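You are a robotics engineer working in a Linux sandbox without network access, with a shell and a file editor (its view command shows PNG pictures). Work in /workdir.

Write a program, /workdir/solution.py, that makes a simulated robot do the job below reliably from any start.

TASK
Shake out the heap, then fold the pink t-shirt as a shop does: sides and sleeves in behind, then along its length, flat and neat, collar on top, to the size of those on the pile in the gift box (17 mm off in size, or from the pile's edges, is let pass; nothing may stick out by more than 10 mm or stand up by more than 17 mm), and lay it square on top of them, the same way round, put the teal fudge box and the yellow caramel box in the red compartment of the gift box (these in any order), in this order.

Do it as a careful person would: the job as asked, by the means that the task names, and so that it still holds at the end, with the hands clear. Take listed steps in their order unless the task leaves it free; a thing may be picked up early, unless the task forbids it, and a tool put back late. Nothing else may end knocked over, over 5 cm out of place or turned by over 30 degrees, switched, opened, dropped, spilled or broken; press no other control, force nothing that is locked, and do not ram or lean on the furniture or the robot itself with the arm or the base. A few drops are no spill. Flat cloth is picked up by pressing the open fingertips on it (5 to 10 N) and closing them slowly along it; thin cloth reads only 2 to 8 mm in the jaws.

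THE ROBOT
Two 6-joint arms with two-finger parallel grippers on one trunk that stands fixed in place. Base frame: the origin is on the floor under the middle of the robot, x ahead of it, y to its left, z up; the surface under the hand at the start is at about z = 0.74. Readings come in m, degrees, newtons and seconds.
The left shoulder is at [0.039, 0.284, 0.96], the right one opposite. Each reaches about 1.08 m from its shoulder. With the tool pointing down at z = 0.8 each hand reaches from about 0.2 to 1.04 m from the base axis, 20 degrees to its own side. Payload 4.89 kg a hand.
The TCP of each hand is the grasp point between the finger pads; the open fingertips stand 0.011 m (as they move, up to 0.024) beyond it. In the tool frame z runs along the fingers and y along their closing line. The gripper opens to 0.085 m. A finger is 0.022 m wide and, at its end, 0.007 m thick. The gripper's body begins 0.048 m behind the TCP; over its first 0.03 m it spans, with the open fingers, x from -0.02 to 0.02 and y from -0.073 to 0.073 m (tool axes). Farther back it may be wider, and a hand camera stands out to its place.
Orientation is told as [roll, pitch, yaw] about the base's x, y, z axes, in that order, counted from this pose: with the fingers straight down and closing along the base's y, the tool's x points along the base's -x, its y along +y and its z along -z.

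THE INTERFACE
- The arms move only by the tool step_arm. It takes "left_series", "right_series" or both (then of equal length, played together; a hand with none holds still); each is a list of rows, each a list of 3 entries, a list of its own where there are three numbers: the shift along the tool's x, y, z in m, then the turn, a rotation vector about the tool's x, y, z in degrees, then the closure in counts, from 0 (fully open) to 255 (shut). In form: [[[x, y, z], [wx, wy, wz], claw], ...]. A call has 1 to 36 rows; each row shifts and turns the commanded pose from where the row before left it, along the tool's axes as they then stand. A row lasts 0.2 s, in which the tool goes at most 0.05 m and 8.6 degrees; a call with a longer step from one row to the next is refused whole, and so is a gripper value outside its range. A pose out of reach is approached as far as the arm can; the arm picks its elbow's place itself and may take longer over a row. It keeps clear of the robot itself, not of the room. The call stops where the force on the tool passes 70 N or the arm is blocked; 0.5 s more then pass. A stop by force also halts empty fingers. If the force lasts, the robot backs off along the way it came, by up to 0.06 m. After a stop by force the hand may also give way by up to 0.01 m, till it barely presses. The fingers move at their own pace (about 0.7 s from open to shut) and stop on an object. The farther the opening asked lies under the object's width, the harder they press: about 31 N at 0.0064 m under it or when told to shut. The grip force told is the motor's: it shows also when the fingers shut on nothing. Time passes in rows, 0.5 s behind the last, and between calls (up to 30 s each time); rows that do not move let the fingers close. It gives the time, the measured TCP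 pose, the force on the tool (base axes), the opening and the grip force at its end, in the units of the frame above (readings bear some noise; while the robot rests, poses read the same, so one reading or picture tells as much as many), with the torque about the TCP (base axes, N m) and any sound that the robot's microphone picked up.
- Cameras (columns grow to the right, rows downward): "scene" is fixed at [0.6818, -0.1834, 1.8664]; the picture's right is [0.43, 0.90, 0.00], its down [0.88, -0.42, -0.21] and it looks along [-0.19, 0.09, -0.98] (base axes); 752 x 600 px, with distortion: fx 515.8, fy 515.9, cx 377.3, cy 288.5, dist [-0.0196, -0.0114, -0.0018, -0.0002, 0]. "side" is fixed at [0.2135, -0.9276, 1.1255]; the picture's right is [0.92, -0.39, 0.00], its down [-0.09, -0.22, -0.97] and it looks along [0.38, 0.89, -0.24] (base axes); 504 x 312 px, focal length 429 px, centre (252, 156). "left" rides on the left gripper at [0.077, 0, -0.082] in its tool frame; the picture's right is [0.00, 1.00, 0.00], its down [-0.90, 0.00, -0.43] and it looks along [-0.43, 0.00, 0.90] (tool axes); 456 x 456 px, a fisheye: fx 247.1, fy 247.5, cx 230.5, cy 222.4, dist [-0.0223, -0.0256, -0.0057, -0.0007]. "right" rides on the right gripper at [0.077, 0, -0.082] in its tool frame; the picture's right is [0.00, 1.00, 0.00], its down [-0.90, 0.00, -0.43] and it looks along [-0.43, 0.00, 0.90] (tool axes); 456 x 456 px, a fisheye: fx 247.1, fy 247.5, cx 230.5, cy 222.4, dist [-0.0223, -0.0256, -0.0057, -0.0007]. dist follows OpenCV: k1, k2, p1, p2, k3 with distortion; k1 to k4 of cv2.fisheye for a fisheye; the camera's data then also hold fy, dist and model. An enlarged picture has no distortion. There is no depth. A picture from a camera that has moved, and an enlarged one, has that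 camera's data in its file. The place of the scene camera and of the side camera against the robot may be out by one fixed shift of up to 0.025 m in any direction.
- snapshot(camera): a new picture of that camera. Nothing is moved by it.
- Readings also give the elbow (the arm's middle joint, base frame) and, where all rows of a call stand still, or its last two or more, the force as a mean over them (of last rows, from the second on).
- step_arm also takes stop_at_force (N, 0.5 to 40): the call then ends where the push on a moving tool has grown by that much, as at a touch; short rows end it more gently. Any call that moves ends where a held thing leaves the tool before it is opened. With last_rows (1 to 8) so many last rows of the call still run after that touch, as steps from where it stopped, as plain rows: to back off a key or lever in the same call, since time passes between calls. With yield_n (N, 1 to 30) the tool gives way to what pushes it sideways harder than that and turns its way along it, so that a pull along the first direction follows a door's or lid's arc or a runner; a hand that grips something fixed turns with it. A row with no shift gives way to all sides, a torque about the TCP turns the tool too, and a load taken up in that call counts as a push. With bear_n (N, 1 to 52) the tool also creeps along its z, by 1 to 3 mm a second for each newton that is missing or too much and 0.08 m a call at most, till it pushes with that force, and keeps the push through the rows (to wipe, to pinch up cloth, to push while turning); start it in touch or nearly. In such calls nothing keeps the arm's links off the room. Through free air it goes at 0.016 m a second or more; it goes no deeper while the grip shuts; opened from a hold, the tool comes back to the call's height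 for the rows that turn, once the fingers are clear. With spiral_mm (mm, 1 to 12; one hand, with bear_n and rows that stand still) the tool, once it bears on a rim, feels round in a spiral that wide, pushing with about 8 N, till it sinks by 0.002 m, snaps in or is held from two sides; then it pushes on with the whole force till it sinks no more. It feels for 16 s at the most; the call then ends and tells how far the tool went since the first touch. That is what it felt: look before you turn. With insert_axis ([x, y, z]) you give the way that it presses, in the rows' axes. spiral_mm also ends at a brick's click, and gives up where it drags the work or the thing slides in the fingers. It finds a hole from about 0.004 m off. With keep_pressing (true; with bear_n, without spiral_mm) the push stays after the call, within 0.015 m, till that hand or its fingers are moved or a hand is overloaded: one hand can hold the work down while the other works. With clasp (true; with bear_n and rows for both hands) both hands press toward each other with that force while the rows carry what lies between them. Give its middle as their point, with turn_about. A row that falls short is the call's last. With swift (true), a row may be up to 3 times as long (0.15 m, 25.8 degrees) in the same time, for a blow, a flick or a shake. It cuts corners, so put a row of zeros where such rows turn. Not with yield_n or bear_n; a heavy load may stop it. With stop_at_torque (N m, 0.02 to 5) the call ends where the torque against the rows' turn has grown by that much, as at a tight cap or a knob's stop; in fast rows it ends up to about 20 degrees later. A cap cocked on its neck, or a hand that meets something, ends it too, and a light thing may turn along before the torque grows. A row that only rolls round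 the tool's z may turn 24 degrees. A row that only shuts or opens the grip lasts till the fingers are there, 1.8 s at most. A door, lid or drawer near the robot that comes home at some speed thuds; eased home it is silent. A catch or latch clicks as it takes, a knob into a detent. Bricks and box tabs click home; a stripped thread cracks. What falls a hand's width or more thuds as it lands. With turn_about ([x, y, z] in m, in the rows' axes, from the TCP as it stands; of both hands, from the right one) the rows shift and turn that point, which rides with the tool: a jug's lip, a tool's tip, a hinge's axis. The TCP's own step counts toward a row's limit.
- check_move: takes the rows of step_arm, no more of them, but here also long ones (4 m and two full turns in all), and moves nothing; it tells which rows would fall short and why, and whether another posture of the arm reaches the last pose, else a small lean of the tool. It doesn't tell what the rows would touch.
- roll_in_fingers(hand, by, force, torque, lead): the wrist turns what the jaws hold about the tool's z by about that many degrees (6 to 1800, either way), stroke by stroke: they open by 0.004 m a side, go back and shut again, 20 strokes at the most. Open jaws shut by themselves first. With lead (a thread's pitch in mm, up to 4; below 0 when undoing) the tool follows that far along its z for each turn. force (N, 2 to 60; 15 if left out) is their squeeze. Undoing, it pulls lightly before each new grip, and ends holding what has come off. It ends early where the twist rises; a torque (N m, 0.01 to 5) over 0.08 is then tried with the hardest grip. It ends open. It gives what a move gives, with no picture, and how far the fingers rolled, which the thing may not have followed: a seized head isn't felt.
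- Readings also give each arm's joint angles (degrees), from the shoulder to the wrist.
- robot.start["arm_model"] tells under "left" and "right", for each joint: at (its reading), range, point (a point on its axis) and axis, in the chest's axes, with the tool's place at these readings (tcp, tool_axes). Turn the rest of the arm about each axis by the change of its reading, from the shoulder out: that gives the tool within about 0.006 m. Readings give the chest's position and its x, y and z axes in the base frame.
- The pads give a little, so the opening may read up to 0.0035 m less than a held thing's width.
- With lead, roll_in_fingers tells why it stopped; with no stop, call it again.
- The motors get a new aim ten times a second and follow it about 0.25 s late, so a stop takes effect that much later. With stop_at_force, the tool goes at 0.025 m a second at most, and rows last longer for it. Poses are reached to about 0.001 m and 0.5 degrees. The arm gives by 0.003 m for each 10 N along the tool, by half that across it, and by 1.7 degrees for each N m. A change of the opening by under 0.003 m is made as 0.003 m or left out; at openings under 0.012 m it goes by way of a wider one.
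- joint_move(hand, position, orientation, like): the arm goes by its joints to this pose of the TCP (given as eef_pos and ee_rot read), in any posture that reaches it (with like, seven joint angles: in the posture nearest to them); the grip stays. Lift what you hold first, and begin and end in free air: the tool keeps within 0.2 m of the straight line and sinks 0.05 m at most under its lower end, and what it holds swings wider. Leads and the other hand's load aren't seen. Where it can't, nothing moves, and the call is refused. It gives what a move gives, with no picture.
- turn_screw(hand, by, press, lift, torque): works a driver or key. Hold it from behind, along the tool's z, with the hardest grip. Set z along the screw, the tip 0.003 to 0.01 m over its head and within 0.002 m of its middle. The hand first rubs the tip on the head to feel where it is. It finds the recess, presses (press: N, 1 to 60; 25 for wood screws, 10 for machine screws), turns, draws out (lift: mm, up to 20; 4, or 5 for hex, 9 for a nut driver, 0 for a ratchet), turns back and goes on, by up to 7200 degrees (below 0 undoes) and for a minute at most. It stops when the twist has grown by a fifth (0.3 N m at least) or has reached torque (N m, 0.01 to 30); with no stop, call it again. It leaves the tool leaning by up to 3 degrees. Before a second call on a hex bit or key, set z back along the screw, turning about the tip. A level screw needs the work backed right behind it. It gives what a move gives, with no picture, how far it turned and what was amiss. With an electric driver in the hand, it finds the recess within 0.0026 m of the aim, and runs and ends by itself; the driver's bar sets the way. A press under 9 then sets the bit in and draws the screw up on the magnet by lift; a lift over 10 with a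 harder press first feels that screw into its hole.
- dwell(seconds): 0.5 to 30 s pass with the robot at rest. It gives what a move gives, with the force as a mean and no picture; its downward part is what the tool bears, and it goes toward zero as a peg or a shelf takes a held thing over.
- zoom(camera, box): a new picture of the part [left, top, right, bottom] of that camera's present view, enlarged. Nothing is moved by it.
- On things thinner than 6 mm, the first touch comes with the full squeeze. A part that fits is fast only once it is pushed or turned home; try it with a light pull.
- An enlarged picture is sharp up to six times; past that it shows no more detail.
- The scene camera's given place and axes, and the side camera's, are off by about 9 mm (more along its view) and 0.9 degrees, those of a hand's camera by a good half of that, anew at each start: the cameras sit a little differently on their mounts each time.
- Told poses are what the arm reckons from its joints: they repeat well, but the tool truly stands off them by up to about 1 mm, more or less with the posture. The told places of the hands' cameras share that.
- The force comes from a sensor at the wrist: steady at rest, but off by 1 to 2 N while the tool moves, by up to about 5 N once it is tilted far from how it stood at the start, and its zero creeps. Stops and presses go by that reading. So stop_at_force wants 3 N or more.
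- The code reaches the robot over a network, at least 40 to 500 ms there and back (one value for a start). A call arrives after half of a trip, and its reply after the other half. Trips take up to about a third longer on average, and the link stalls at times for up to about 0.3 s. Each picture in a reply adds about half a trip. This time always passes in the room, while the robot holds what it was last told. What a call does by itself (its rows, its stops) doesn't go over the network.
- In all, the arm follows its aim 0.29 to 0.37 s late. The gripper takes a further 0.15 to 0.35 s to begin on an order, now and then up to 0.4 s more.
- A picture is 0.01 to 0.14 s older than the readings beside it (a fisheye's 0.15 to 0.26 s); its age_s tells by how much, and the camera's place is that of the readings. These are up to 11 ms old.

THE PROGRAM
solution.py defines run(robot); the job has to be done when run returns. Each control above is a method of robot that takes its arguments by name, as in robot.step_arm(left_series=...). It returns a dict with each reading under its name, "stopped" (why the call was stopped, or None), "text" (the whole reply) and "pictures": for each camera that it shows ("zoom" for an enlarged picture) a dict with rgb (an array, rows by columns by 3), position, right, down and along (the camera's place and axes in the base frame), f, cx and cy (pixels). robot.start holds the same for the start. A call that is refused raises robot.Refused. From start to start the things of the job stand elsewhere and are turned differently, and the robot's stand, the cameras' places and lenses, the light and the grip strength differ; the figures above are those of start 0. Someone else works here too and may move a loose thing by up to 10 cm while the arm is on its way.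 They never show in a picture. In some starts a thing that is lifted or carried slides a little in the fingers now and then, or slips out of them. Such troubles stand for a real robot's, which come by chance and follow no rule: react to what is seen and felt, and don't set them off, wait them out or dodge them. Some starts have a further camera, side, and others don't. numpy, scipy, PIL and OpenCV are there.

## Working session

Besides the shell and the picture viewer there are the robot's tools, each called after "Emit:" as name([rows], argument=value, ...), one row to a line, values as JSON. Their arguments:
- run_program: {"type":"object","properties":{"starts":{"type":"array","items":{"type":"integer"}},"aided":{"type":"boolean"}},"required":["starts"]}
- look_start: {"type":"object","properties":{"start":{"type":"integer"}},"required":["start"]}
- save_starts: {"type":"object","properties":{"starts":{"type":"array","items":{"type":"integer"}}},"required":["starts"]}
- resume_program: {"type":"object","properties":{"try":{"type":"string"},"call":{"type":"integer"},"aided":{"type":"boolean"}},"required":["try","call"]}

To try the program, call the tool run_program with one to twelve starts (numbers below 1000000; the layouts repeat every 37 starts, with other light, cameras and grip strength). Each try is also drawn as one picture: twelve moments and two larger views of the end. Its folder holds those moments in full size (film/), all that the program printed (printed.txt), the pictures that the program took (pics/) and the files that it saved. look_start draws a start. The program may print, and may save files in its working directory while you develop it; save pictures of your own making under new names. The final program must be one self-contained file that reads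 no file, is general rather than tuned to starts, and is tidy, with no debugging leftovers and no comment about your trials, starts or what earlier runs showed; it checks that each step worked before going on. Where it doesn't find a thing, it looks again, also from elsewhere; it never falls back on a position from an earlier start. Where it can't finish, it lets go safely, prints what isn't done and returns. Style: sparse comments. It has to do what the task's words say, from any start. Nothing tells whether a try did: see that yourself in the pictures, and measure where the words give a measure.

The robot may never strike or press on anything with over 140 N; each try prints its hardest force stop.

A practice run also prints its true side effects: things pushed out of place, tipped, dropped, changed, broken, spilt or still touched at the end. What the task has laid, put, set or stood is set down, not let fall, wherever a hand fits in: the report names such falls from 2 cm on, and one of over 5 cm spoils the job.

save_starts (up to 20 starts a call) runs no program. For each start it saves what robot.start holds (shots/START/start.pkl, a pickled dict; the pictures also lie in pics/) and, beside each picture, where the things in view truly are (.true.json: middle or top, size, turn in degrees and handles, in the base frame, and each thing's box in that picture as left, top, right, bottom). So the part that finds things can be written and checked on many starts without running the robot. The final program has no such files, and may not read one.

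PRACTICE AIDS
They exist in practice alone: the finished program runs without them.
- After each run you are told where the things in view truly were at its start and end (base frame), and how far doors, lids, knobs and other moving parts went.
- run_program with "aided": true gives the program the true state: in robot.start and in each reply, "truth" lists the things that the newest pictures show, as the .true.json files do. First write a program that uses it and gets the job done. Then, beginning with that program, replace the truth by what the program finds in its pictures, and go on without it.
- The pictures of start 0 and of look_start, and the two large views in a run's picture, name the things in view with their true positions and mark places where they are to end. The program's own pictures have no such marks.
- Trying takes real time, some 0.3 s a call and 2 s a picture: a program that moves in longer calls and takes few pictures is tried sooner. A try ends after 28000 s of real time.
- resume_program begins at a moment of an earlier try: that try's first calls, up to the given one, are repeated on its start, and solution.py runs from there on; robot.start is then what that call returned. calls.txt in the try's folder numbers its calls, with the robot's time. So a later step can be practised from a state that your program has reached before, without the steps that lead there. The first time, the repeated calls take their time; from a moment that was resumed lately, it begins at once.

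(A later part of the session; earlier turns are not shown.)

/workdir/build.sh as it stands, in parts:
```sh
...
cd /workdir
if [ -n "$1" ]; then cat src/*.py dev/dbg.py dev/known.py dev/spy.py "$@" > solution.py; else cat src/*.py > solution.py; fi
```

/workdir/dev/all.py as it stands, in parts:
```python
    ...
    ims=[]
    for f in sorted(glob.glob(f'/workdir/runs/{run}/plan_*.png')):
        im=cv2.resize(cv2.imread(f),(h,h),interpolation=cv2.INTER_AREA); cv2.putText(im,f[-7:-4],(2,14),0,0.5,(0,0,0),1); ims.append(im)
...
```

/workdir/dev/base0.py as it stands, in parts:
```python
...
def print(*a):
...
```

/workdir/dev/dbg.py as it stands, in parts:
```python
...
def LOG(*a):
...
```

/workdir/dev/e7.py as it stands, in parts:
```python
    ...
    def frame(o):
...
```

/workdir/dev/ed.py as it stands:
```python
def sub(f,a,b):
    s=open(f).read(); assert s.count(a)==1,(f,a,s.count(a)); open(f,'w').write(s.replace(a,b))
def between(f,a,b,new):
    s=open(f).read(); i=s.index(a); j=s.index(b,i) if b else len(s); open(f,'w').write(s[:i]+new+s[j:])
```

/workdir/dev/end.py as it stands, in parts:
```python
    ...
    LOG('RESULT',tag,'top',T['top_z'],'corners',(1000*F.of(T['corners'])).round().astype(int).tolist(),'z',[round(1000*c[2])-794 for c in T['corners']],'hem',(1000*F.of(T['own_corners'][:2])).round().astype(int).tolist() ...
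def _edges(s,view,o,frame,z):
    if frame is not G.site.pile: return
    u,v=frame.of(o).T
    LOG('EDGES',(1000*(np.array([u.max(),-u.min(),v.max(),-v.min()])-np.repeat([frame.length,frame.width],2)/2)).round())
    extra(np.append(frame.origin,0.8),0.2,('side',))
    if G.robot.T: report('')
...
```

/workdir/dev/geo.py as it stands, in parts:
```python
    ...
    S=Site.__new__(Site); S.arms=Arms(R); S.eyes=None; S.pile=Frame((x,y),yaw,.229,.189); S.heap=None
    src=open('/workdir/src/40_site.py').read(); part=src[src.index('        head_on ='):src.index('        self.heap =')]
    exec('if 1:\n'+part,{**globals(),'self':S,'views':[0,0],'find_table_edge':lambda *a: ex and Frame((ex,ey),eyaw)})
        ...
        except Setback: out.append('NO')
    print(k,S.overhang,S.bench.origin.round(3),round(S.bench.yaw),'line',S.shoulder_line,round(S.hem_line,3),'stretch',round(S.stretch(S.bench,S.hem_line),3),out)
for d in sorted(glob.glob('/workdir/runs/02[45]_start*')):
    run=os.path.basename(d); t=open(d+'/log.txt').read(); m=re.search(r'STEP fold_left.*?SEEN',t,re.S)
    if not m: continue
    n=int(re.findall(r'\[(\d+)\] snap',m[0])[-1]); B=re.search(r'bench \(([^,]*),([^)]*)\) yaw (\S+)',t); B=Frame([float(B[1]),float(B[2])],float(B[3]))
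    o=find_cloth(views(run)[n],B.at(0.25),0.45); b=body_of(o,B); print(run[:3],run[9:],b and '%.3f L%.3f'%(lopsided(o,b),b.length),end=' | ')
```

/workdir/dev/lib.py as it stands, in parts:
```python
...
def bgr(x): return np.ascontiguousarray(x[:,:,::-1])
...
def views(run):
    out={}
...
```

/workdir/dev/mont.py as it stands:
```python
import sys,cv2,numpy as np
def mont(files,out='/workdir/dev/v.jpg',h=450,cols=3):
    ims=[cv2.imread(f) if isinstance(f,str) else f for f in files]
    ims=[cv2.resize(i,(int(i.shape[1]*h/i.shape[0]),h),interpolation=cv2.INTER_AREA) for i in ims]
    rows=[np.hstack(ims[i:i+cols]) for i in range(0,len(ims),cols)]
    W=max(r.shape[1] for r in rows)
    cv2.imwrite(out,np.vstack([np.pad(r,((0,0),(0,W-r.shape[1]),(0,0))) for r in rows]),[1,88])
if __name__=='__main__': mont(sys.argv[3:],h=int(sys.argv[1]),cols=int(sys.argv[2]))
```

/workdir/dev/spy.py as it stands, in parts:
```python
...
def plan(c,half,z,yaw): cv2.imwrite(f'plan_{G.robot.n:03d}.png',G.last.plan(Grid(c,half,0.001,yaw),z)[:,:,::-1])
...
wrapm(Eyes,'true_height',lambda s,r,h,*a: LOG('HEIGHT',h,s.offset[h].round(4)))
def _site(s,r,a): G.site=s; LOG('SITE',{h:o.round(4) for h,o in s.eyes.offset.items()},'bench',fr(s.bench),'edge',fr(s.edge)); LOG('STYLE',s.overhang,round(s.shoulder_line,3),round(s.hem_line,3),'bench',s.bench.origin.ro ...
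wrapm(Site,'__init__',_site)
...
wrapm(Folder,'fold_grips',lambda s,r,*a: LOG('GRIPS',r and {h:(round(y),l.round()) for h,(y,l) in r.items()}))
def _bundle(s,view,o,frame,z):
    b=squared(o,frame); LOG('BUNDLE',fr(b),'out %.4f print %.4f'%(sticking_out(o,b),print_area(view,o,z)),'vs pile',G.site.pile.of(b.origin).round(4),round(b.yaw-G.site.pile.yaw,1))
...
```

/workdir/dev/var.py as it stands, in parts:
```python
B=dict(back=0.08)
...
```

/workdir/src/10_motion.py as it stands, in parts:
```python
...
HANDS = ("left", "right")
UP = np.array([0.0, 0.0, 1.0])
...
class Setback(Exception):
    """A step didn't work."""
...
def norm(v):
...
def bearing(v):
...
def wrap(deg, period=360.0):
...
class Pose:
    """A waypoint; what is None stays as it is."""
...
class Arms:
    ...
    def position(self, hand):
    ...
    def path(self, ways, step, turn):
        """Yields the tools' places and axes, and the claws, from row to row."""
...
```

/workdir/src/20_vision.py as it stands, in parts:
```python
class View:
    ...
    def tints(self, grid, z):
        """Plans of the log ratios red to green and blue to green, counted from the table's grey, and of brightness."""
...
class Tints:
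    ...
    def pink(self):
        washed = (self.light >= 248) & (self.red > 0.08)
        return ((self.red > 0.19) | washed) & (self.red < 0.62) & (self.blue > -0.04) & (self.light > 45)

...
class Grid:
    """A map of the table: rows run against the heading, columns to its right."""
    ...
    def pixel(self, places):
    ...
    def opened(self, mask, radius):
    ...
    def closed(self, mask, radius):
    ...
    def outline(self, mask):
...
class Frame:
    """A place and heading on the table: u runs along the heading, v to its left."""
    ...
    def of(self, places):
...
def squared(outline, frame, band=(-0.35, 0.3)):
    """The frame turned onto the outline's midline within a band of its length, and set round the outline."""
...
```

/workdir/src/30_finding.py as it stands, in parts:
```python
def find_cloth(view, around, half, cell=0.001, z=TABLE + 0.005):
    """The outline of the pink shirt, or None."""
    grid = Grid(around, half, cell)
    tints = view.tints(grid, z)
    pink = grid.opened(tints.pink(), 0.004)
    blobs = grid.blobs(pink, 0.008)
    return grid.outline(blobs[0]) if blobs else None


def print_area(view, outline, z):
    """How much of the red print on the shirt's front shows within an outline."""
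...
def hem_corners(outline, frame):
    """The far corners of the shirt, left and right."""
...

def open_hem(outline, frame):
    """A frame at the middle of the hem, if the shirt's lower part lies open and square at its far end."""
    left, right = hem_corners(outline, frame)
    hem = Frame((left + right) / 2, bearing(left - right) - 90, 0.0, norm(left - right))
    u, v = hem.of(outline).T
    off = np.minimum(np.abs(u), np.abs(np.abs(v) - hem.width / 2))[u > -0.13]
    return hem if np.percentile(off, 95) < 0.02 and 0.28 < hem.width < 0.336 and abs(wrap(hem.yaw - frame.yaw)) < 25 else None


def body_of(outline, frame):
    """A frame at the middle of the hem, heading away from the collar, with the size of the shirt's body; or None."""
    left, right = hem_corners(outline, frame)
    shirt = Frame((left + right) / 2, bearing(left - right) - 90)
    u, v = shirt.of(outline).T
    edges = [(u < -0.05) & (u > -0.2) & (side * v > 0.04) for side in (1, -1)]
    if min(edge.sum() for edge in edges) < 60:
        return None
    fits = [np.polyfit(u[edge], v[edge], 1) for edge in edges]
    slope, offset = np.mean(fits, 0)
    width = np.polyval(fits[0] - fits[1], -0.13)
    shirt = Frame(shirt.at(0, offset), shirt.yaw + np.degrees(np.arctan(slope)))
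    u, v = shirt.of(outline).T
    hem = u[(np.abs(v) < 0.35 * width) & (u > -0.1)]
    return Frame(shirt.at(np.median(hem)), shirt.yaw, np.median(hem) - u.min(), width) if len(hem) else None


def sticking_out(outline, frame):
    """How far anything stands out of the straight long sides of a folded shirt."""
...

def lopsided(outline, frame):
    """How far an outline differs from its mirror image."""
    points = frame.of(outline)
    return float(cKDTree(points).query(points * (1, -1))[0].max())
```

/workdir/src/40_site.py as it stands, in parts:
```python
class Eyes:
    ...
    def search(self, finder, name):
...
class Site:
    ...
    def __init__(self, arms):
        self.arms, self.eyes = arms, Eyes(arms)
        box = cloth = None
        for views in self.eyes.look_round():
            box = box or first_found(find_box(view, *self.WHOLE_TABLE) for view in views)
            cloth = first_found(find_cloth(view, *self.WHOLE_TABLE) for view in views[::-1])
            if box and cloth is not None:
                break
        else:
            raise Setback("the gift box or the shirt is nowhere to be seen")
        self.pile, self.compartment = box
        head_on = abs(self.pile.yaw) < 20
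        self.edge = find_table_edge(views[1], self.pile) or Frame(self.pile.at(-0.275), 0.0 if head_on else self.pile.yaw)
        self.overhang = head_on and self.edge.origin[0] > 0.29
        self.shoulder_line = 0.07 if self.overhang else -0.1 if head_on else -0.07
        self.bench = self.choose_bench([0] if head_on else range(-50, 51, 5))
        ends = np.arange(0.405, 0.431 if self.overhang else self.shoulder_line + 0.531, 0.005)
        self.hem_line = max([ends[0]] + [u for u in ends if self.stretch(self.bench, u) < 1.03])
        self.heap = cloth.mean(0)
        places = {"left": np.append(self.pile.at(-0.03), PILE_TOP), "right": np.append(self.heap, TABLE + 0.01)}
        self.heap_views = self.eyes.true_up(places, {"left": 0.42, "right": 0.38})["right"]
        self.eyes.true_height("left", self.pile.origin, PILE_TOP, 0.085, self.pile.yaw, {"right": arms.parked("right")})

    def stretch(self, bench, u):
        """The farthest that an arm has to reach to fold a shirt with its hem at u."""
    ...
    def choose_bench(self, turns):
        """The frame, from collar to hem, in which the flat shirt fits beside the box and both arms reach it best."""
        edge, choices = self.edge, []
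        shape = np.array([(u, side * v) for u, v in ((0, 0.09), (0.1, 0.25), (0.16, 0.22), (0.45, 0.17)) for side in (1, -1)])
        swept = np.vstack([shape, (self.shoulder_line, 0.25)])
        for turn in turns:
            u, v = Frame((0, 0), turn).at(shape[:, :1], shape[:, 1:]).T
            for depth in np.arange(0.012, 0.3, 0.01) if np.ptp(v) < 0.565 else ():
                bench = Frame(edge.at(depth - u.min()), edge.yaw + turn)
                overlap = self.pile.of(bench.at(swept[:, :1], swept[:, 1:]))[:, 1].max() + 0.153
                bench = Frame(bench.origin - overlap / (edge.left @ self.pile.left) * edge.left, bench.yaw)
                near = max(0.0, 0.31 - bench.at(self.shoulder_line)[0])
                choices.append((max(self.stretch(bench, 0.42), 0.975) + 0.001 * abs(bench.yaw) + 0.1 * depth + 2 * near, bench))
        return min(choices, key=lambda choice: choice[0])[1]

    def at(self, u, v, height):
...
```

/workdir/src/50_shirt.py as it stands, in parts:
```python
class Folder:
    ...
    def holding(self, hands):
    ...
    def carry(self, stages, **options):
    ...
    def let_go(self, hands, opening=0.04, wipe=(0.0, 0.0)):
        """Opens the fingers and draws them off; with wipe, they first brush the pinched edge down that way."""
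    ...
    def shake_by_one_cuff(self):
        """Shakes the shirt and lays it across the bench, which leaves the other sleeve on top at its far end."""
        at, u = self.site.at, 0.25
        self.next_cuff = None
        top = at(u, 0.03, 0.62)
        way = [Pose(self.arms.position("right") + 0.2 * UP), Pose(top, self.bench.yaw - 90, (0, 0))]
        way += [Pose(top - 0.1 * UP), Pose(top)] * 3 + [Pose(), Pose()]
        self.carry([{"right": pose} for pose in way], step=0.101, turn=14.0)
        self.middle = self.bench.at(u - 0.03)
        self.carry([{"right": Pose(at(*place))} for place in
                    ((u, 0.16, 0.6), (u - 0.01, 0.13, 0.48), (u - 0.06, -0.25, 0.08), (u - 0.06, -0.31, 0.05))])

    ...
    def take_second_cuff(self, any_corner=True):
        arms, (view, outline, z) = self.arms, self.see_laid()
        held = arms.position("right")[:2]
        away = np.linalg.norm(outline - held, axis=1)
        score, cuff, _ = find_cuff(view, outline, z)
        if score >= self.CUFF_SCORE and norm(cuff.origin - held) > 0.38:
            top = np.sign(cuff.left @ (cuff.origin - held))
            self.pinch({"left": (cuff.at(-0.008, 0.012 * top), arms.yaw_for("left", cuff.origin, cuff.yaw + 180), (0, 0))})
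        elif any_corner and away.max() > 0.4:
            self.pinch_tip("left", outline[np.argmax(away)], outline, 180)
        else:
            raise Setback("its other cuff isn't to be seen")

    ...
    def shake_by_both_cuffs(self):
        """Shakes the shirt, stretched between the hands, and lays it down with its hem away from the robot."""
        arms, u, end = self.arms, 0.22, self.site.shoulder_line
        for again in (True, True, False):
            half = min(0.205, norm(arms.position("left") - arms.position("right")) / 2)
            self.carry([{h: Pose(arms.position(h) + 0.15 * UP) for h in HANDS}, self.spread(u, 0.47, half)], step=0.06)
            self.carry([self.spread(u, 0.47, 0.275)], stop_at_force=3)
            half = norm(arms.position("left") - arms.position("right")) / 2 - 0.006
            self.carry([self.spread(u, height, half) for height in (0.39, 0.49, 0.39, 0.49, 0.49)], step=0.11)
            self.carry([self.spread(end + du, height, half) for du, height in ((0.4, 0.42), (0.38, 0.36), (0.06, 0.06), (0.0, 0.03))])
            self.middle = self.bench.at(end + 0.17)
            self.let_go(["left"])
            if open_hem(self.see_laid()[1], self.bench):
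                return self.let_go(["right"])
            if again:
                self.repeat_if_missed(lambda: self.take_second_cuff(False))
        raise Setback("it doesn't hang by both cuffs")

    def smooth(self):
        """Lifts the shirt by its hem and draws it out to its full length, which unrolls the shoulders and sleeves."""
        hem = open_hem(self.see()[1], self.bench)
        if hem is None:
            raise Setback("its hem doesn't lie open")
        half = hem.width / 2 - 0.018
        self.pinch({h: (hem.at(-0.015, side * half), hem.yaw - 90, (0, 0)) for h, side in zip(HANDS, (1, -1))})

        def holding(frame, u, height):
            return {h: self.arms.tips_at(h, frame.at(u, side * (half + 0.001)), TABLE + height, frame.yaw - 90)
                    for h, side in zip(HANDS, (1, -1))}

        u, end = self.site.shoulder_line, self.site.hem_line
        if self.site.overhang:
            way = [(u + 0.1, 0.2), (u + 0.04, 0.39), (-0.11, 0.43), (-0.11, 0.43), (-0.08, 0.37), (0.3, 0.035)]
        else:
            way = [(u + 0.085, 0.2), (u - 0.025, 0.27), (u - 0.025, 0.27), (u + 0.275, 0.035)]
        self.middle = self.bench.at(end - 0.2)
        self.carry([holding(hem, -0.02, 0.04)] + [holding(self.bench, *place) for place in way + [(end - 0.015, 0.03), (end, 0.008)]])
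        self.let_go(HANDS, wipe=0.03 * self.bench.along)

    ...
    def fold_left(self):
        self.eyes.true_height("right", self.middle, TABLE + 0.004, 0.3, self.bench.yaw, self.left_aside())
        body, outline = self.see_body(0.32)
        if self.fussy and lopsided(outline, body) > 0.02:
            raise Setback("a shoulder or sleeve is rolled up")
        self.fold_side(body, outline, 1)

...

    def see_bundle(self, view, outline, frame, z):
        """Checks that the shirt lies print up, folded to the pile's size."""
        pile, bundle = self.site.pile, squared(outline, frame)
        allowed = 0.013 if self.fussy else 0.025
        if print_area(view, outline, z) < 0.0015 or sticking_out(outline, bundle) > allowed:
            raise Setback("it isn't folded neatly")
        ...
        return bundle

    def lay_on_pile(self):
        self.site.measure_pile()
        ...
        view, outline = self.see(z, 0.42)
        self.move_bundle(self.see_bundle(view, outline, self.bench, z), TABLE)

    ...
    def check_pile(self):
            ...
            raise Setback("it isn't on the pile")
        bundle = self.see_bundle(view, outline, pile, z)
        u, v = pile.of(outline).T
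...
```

View /workdir/dev/v.jpg

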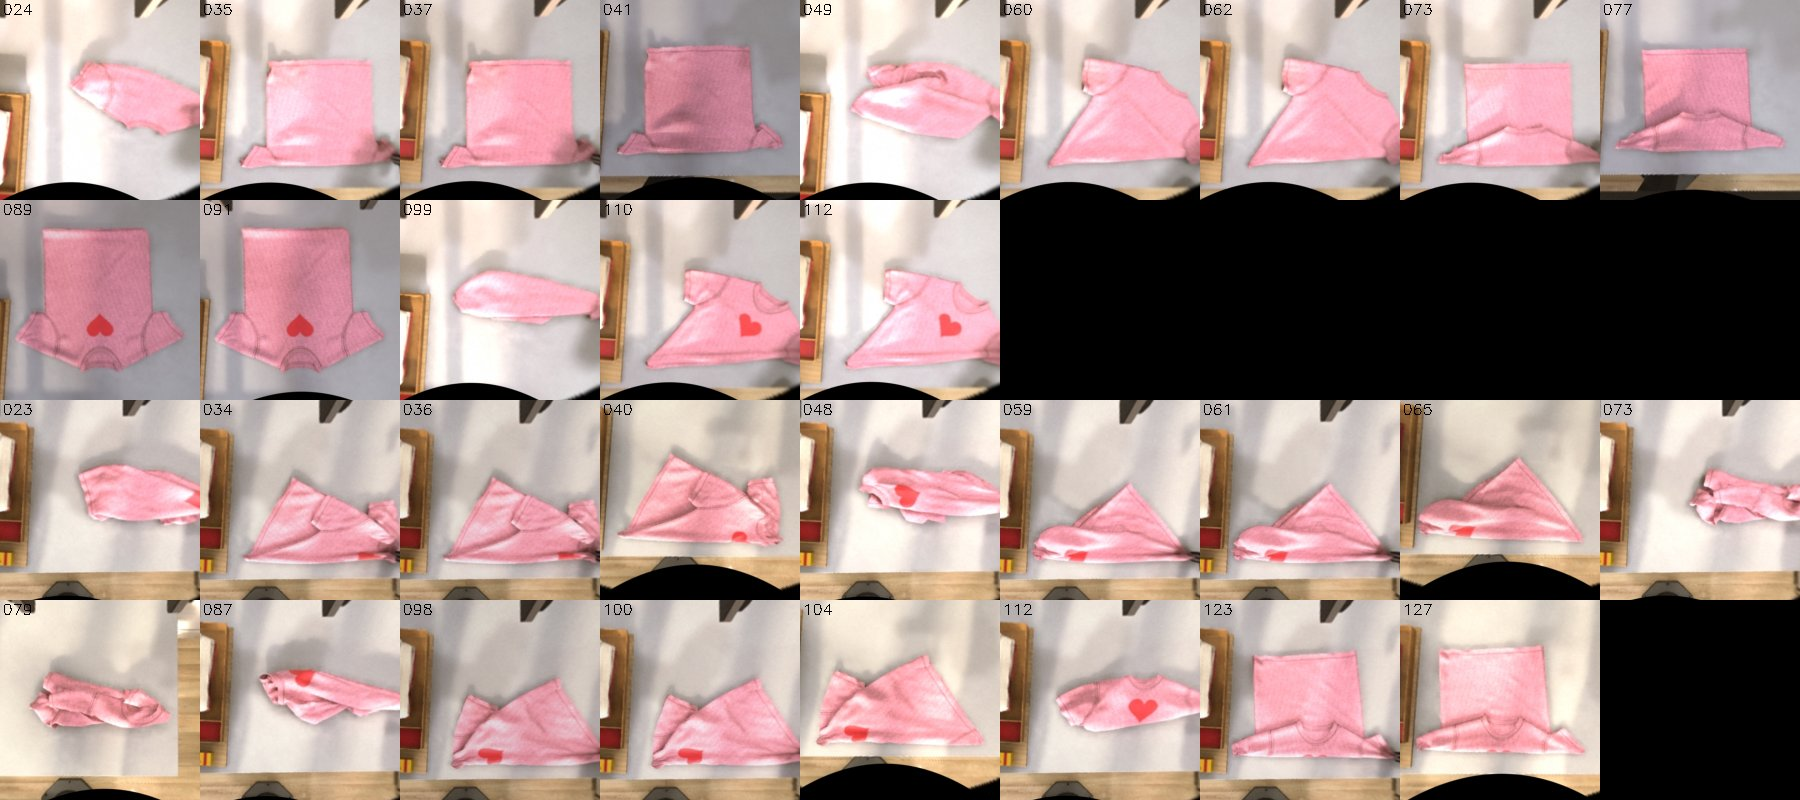

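```bash
cd /workdir && cat dev/lib.py; grep -E "STEP|SETB|CUFF" runs/026_start14/log.txt | cut -c1-90 | head -40; cat > /tmp/t.py <<'E'
exec(open('/workdir/dev/lib.py').read())
ims=[]
for run,n,c in (('026_start14',35,(0.5,-0.25)),('026_start14',60,(0.5,-0.25)),('026_start15',127,(0.8,-0.2)),('026_start15',48,(0.8,-0.2))):
    V=views(run); v=V[max(k for k in V if k<=n)]; g=Grid(c,0.33,0.0015); t=v.tints(g,0.75); im=v.plan(g,0.75)
    m0=t.pink()
    m1=((t.red>0.19)|((t.light>=248)&(t.red>0.035)&(t.blue>0.0)))&(t.red<0.62)&(t.blue>-0.04)&(t.light>45)
    ims.append(np.vstack([im[:,:,::-1],np.dstack([m0,m1,m1]).astype(np.uint8)*255]))
cv2.imwrite('/workdir/dev/v.jpg',np.hstack(ims))
E
python3 /tmp/t.py
```

```text
import glob,json,pickle,sys,os
for _f in sorted(glob.glob('/workdir/src/*.py')): exec(open(_f).read())
sys.path.insert(0,'/workdir/dev')
from viz import load
from mont import mont
def start(i): return pickle.load(open(f'/workdir/shots/{i}/start.pkl','rb'))
def truth(i):
    T={}
    for f in glob.glob(f'/workdir/shots/{i}/pics/*.true.json'):
        for t in json.load(open(f))['things']: T[t['name']]=t
    return lambda k: next((v for n,v in T.items() if k in n),None)
def bgr(x): return np.ascontiguousarray(x[:,:,::-1])
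def gray(x,lo,hi): return cv2.cvtColor(np.clip((x-lo)/(hi-lo)*255,0,255).astype(np.uint8),cv2.COLOR_GRAY2BGR)
def views(run):
    out={}
    for k,d in pickle.load(open(f'/workdir/runs/{run}/views.pkl','rb')).items():
        v=View.__new__(View); v.__dict__.update(d); out[k]=v
    return out
def px(g,p): return tuple(int(round(x)) for x in g.pixel(p))
exec(open('/workdir/dev/known.py').read())
f3=lambda x: np.round(np.array(x)*1000).astype(int).tolist()
import re
def logged(run):
    """call number -> last truth at or before it"""
    out={}; n=0; T=None
    for l in open(f'/workdir/runs/{run}/log.txt'):
        m=re.match(r'\[(\d+)\]',l)
        if m: n=int(m[1]); out[n]=T
        if l.startswith('    T'):
            m=re.match(r'\s*T (\[\[.*\]\]) (\[[^\]]*\])',l); T=np.array(json.loads(m[1])+[json.loads(m[2])]); out[n]=T
    return out
def bench_of(run):
    l=next(l for l in open(f'/workdir/runs/{run}/log.txt') if l.startswith('OFFSET'))
    m=re.search(r"bench \{'origin': array\(\[([^,]*),([^\]]*)\]\), 'yaw': (?:np.float64\()?([-0-9.e]*)",l); return Frame([float(m[1]),float(m[2])],float(m[3]))
STEP take_up call 15
CUFF 2.4 (0.7222,-0.3248) yaw 63.4 size 0.0000 x 0.0000 -1.0
CUFF 3.1 (0.7227,-0.3258) yaw 63.0 size 0.0000 x 0.0000 -1.0
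CUFF 2.2 (0.7214,-0.3275) yaw 65.2 size 0.0000 x 0.0000 -1.0
STEP shake_by_one_cuff call 20
STEP take_second_cuff call 22
CUFF -4.2 (0.7153,-0.0633) yaw 53.1 size 0.0000 x 0.0000 1.0
STEP shake_by_both_cuffs call 27
STEP take_second_cuff call 35
CUFF -8.0 (0.5988,-0.3118) yaw -10.6 size 0.0000 x 0.0000 -1.0
SETBACK Setback its other cuff isn't to be seen
STEP put_down call 37
STEP take_up call 39
CUFF -6.7 (0.6008,-0.3138) yaw -12.4 size 0.0000 x 0.0000 -1.0
STEP shake_by_one_cuff call 45
STEP take_second_cuff call 47
CUFF -6.7 (0.6923,-0.0348) yaw -257.4 size 0.0000 x 0.0000 1.0
STEP shake_by_both_cuffs call 52
STEP take_second_cuff call 60
CUFF -1.1 (0.5728,-0.0808) yaw 81.3 size 0.0000 x 0.0000 -1.0
STEP smooth call 75
STEP fold_left call 83
SETBACK Setback it lies face up
STEP put_down call 89
STEP take_up call 89
CUFF -6.6 (0.5903,-0.4103) yaw -53.9 size 0.0000 x 0.0000 1.0
STEP shake_by_one_cuff call 95
STEP take_second_cuff call 97
CUFF -9.5 (0.6638,-0.0068) yaw 54.5 size 0.0000 x 0.0000 1.0
STEP shake_by_both_cuffs call 102
STEP take_second_cuff call 110
CUFF -5.9 (0.5228,-0.0838) yaw 83.2 size 0.0000 x 0.0000 1.0
SETBACK Setback its other cuff isn't to be seen
STEP put_down call 112
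```

View /workdir/dev/v.jpg

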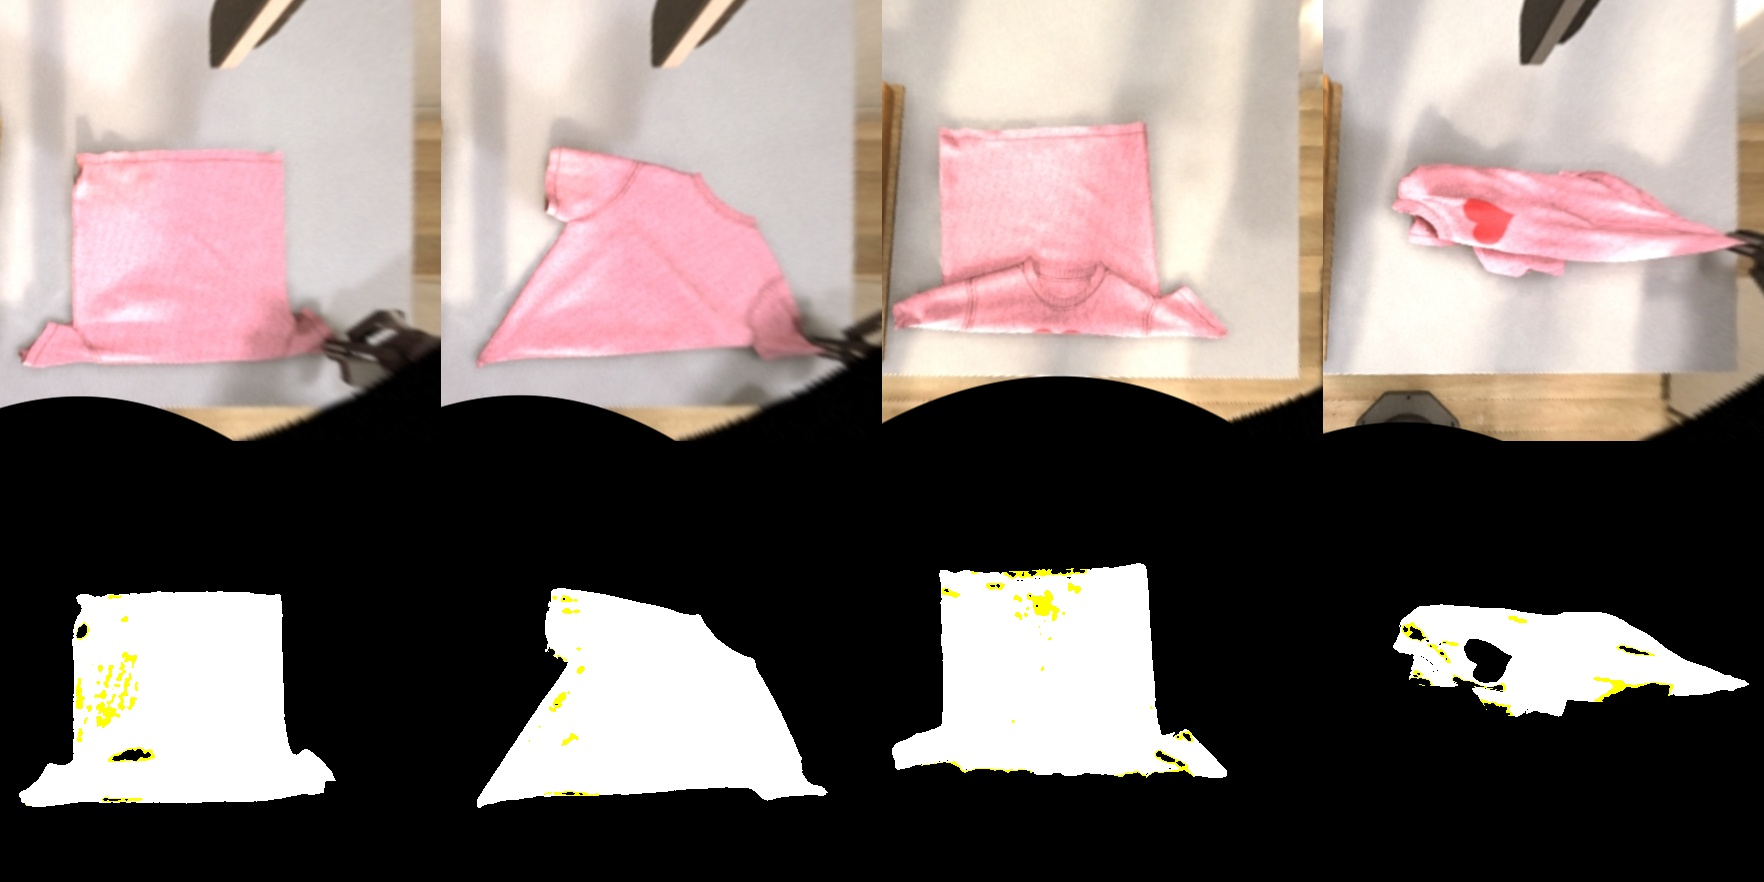

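```bash
cd /workdir && python3 - <<'E'
exec(open('dev/ed.py').read())
V,F,S,H='src/20_vision.py','src/30_finding.py','src/40_site.py','src/50_shirt.py'
sub(V,"washed = (self.light >= 248) & (self.red > 0.08)","washed = (self.light >= 248) & ((self.red > 0.08) | (self.red > 0.04) & (self.blue > 0.0))")
between(F,"def open_hem","def body_of",'''def open_hem(outline, frame):
    """A frame at the middle of the hem, if the shirt's lower part lies open and square at its far end."""
    left, right = hem_corners(outline, frame)
    hem = Frame((left + right) / 2, bearing(left - right) - 90, 0.0, norm(left - right))
    lower = hem.of(outline)[hem.of(outline)[:, 0] > -0.13]
    area = cv2.contourArea(cv2.convexHull((1000 * lower).astype(np.float32))) / 1e6
    square = abs(area / (0.13 * hem.width) - 1) < 0.1 and lower[:, 0].max() < 0.022 and np.ptp(lower[:, 1]) < 0.36
    return hem if square and 0.28 < hem.width < 0.336 and abs(wrap(hem.yaw - frame.yaw)) < 25 else None


''')
between(F,"def lopsided","ZZZ",'') if 0 else None
t=open(F).read(); t=t[:t.index('def lopsided')]+'''def lopsided(outline, frame):
    """How far the shoulders differ from their mirror image."""
    points = frame.of(outline)
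    shoulders = points[(points[:, 0] < 0.1 - frame.length) & (np.abs(points[:, 1]) < 0.14)]
    return float(cKDTree(points).query(shoulders * (1, -1))[0].max())
'''; open(F,'w').write(t)
between(S,"        self.overhang =","        self.heap =",'''        self.bench = self.choose_bench([0] if head_on else range(-50, 51, 5))
        self.hem_line = max([0.405] + [u for u in np.arange(0.405, 0.431, 0.005) if self.stretch(self.bench, u) < 1.03])
''')
sub(S,"        swept = np.vstack([shape, (self.shoulder_line, 0.25)])\n","")
sub(S,"bench.at(swept[:, :1], swept[:, 1:])","bench.at(shape[:, :1], shape[:, 1:])")
sub(S,"near = max(0.0, 0.31 - bench.at(self.shoulder_line)[0])","near = max(0.0, 0.345 - bench.origin[0])")
sub(H,"arms, u, end = self.arms, 0.22, self.site.shoulder_line","arms, u, end = self.arms, 0.22, 0.07")
between(H,"        u, end = self.site.shoulder_line, self.site.hem_line","        self.let_go(HANDS, wipe=0.03",'''        end = self.site.hem_line
        way = ((0.17, 0.2), (0.11, 0.39), (-0.1, 0.43), (-0.1, 0.43), (-0.07, 0.37), (0.31, 0.035), (end - 0.015, 0.03), (end, 0.008))
        self.middle = self.bench.at(end - 0.2)
        self.carry([holding(hem, -0.02, 0.04)] + [holding(self.bench, *place) for place in way])
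''')
sub(H,'way = [Pose(self.arms.position("right") + 0.2 * UP), Pose(top, self.bench.yaw - 90, (0, 0))]','way = [Pose(self.arms.position("right") + rise * UP) for rise in (0.025, 0.2)] + [Pose(top, self.bench.yaw - 90, (0, 0))]')
sub(H,'if score >= self.CUFF_SCORE and norm(cuff.origin - held) > 0.38:','if score >= self.CUFF_SCORE - (0 if any_corner else 2) and norm(cuff.origin - held) > 0.38:')
sub(H,'"a shoulder or sleeve is rolled up"','"a shoulder is rolled up"')
between(H,"    def see_bundle","    def lay_on_pile",'''    def see_bundle(self, view, outline, frame, z, allowed):
        """Checks that the shirt lies print up, folded to the pile's size."""
        pile, bundle = self.site.pile, squared(outline, frame)
        if print_area(view, outline, z) < 0.0015 or sticking_out(outline, bundle) > allowed:
            raise Setback("it isn't folded neatly")
        if max(abs(bundle.length - pile.length), abs(bundle.width - pile.width)) > allowed + 0.002:
            raise Setback("it isn't folded to size")
        return bundle

''')
sub(H,"self.see_bundle(view, outline, self.bench, z)","self.see_bundle(view, outline, self.bench, z, 0.03)")
sub(H,"self.see_bundle(view, outline, pile, z)","self.see_bundle(view, outline, pile, z, 0.013)")
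sub('dev/spy.py',"LOG('STYLE',s.overhang,round(s.shoulder_line,3),","LOG('STYLE',")
sub('dev/spy.py',"def _bundle(s,view,o,frame,z):","def _bundle(s,view,o,frame,z,*a):")
sub('dev/end.py',"def _edges(s,view,o,frame,z):","def _edges(s,view,o,frame,z,*a):")
sub('dev/geo.py',"print(k,S.overhang,S.bench.origin.round(3),round(S.bench.yaw),'line',S.shoulder_line,","print(k,S.bench.origin.round(3),round(S.bench.yaw),'line',")
sub('dev/geo.py',"02[45]_start*","02[456]_start*")
E
python3 dev/geo.py; cat > /tmp/t.py <<'E'
exec(open('/workdir/dev/lib.py').read())
def old_hem(outline, frame):
    left, right = hem_corners(outline, frame)
    hem = Frame((left + right) / 2, bearing(left - right) - 90, 0.0, norm(left - right))
    u, v = hem.of(outline).T
    off = np.minimum(np.abs(u), np.abs(np.abs(v) - hem.width / 2))[u > -0.13]
    return hem if np.percentile(off, 95) < 0.02 and 0.28 < hem.width < 0.336 and abs(wrap(hem.yaw - frame.yaw)) < 25 else None
new=Tints.pink
def old(self): return ((self.red > 0.19) | (self.light >= 248) & (self.red > 0.08)) & (self.red < 0.62) & (self.blue > -0.04) & (self.light > 45)
ims=[];N=0
for d in sorted(glob.glob('/workdir/runs/02[56]_start*')):
    run=os.path.basename(d); t=open(d+'/log.txt').read(); B=re.search(r'bench \(([^,]*),([^)]*)\) yaw (\S+)',t); B=Frame([float(B[1]),float(B[2])],float(B[3]))
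    V=views(run)
    for f in sorted(glob.glob(d+'/plan_*.png')):
        n=int(f[-7:-4]); 
        if n not in V: continue
        Tints.pink=old; a=find_cloth(V[n],B.at(0.25),0.45,0.0015); Tints.pink=new; b=find_cloth(V[n],B.at(0.25),0.45,0.0015)
        if a is None or b is None: continue
        N+=1; dd=cKDTree(a).query(b)[0].max(); h0,h1=old_hem(a,B) is not None,open_hem(b,B) is not None
        if dd>0.008 or h0!=h1:
            g=Grid(b.mean(0),0.33,0.003,B.yaw); im=bgr(V[n].plan(g,0.745)); cv2.polylines(im,[g.pixel(a).astype(np.int32)],1,(255,0,0)); cv2.polylines(im,[g.pixel(b).astype(np.int32)],1,(0,160,0)); cv2.putText(im,f'{run[9:]} {n} {int(h0)}{int(h1)}',(2,14),0,0.5,(0,0,0)); ims.append(im)
print(N,len(ims)); ims+=[np.zeros_like(ims[0])]*(-len(ims)%8)
cv2.imwrite('/workdir/dev/v.jpg',np.vstack([np.hstack(ims[i:i+8]) for i in range(0,len(ims),8)]))
E
python3 /tmp/t.py
```

```text
0 [ 0.377 -0.14 ] 0 line 0.43 stretch 0.909 [(1, [12, 12]), (1, [33, 12])]
1 [ 0.35  -0.128] 0 line 0.43 stretch 0.885 [(1, [0, 0]), (1, [24, 12])]
2 [ 0.49  -0.183] 0 line 0.43 stretch 1.023 [(1, [33, 33]), (1, [40, 24])]
3 [ 0.353 -0.166] 0 line 0.43 stretch 0.919 [(1, [0, 0]), (1, [24, 12])]
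4 [ 0.349 -0.284] 0 line 0.43 stretch 1.023 [(1, [24, 12]), (1, [33, 12])]
7 [ 0.349 -0.077] 0 line 0.43 stretch 0.849 [(1, [0, 12]), (1, [24, 12])]
8 [ 0.427 -0.185] 0 line 0.43 stretch 0.975 [(1, [24, 12]), (1, [33, 12])]
10 [ 0.428 -0.118] 0 line 0.43 stretch 0.936 [(1, [12, 12]), (1, [24, 12])]
12 [ 0.348 -0.222] 0 line 0.43 stretch 0.967 [(1, [12, 0]), (1, [33, 24])]
13 [ 0.348 -0.214] 0 line 0.43 stretch 0.96 [(1, [12, 0]), (1, [33, 12])]
15 [ 0.568 -0.148] 0 line 0.405 stretch 1.05 [(1, [40, 33]), (1, [40, 24])]
16 [ 0.345 -0.225] 0 line 0.43 stretch 0.968 [(1, [12, 0]), (1, [24, 0])]
near,right [ 0.342 -0.277] 0 line 0.43 stretch 1.014 [(1, [24, 12]), (1, [33, 12])]
far,right [ 0.512 -0.253] 0 line 0.405 stretch 1.065 [(1, [40, 33]), (3, [40, 12])]
024 0 0.005 L0.428 | 024 1 0.004 L0.431 | 024 10 0.005 L0.422 | 024 11 0.007 L0.426 | 024 17 0.177 L0.419 | 024 7 0.005 L0.433 | 024 8 0.082 L0.426 | 024 9 0.006 L0.436 | 025 10 0.007 L0.423 | 025 12 0.007 L0.430 | 025 2 0.002 L0.426 | 025 3 0.025 L0.407 | 025 6 0.009 L0.433 | 025 8 0.007 L0.427 | 026 10 0.033 L0.393 | 026 12 0.019 L0.346 | 026 13 0.017 L0.432 | 026 14 0.008 L0.430 | 026 17 0.004 L0.445 | 026 2 0.007 L0.430 | 026 3 0.005 L0.429 | 026 4 0.003 L0.431 | 026 6 0.005 L0.433 | 026 8 0.008 L0.430 | 026 9 0.005 L0.431 | 247 15
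```

View /workdir/dev/v.jpg

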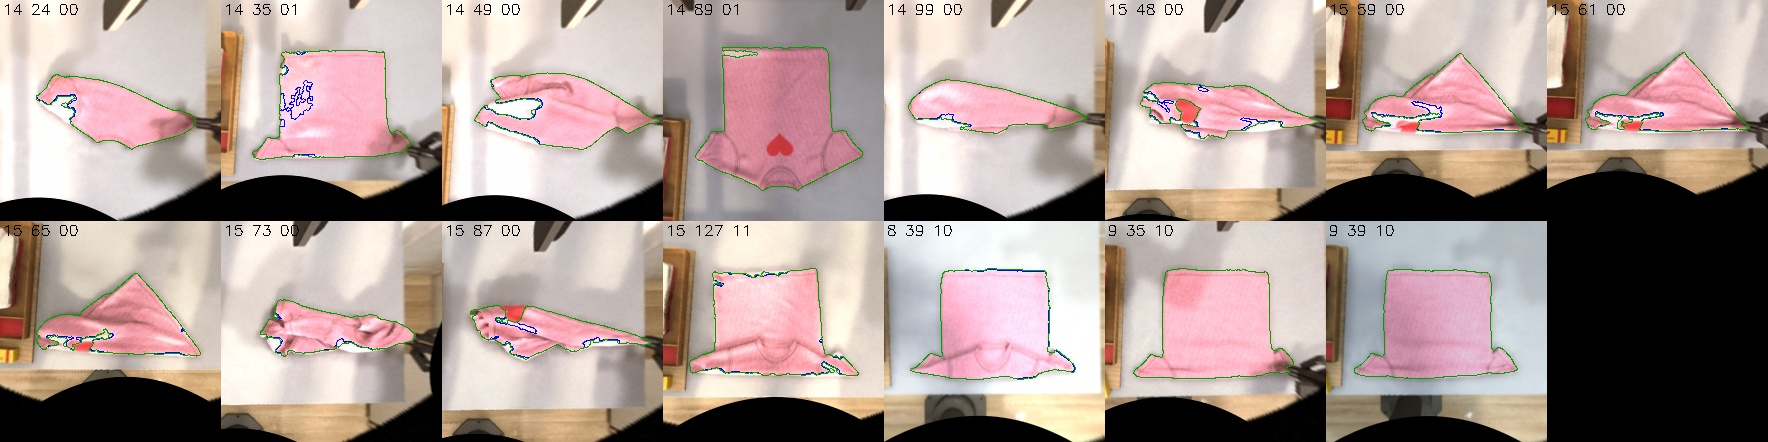

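```bash
cd /workdir && python3 - <<'E'
exec(open('dev/ed.py').read())
V,F,S,H='src/20_vision.py','src/30_finding.py','src/40_site.py','src/50_shirt.py'
sub(F,"square = abs(area / (0.13 * hem.width) - 1) < 0.1 and","square = 0.9 < area / (0.13 * hem.width) < 1.2 and")
sub(F,"""    pink = grid.opened(tints.pink(), 0.004)
    blobs = grid.blobs(pink, 0.008)
""","""    pink = grid.opened(tints.pink(), 0.004)
    sheen = grid.closed(pink, 0.015) & (tints.light > 190) & ((tints.red > 0.04) | (tints.light > 252))
    blobs = grid.blobs(pink | grid.opened(pink | sheen, 0.004), 0.008)
""")
E
python3 - <<'E'
t=open('/tmp/t.py').read()
t=t.replace("Tints.pink=old; a=find_cloth(V[n],B.at(0.25),0.45,0.0015)","Tints.pink=old; g=Grid(B.at(0.25),0.45,0.0015); bl=g.blobs(g.opened(V[n].tints(g,0.745).pink(),0.004),0.008); a=g.outline(bl[0]) if bl else None")
exec(t)
E
cat > dev/var.py <<'E'
B=dict(back=0.08)
VAR={'all':dict(wall=1100,sweets=0),8:B,12:B,6:B,9:B,3:B,16:B}
E
./build.sh dev/end.py dev/var.py && python3 dev/dry.py 0 4 12 2>&1 | tail -5
```

```text
247 19
  File "<string>", line 962, in see_laid
  File "/workdir/dev/dry.py", line 24, in cloth
    elif 'shake_by_both_cuffs' in n or 'smooth' in n: q=FLAT+(S.shoulder_line+.33,0)
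                                                              ^^^^^^^^^^^^^^^
AttributeError: 'Site' object has no attribute 'shoulder_line'
```

View /workdir/dev/v.jpg

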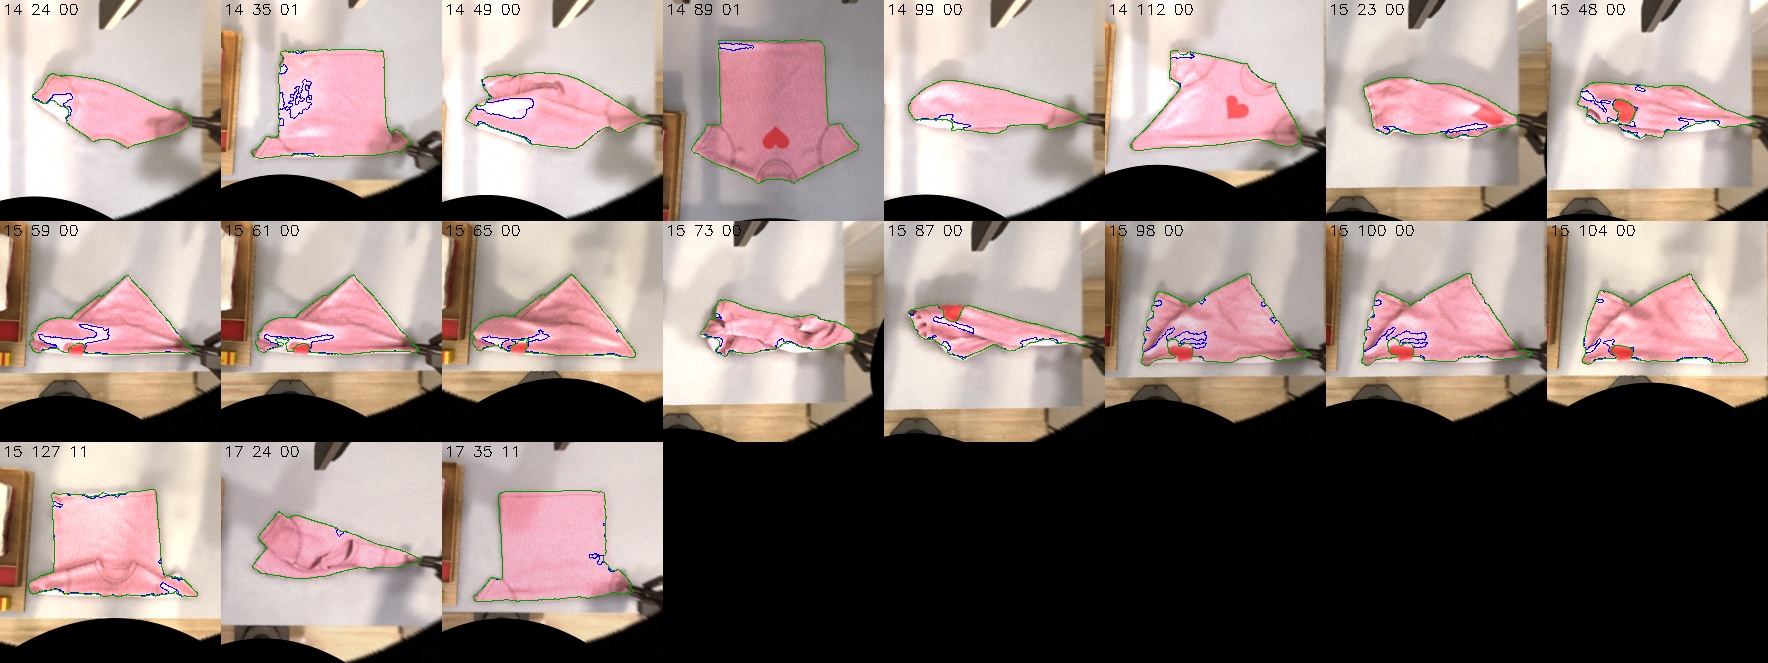

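```bash
cd /workdir && sed -i 's/S.shoulder_line+.33/0.4/' dev/dry.py && python3 dev/dry.py 0 4 12 2>&1 | tail -4
```

```text
0 calls 93 t 192 [] check_pile call 87
4 calls 93 t 192 [] check_pile call 87
12 calls 99 t 201 [] check_pile call 93
```

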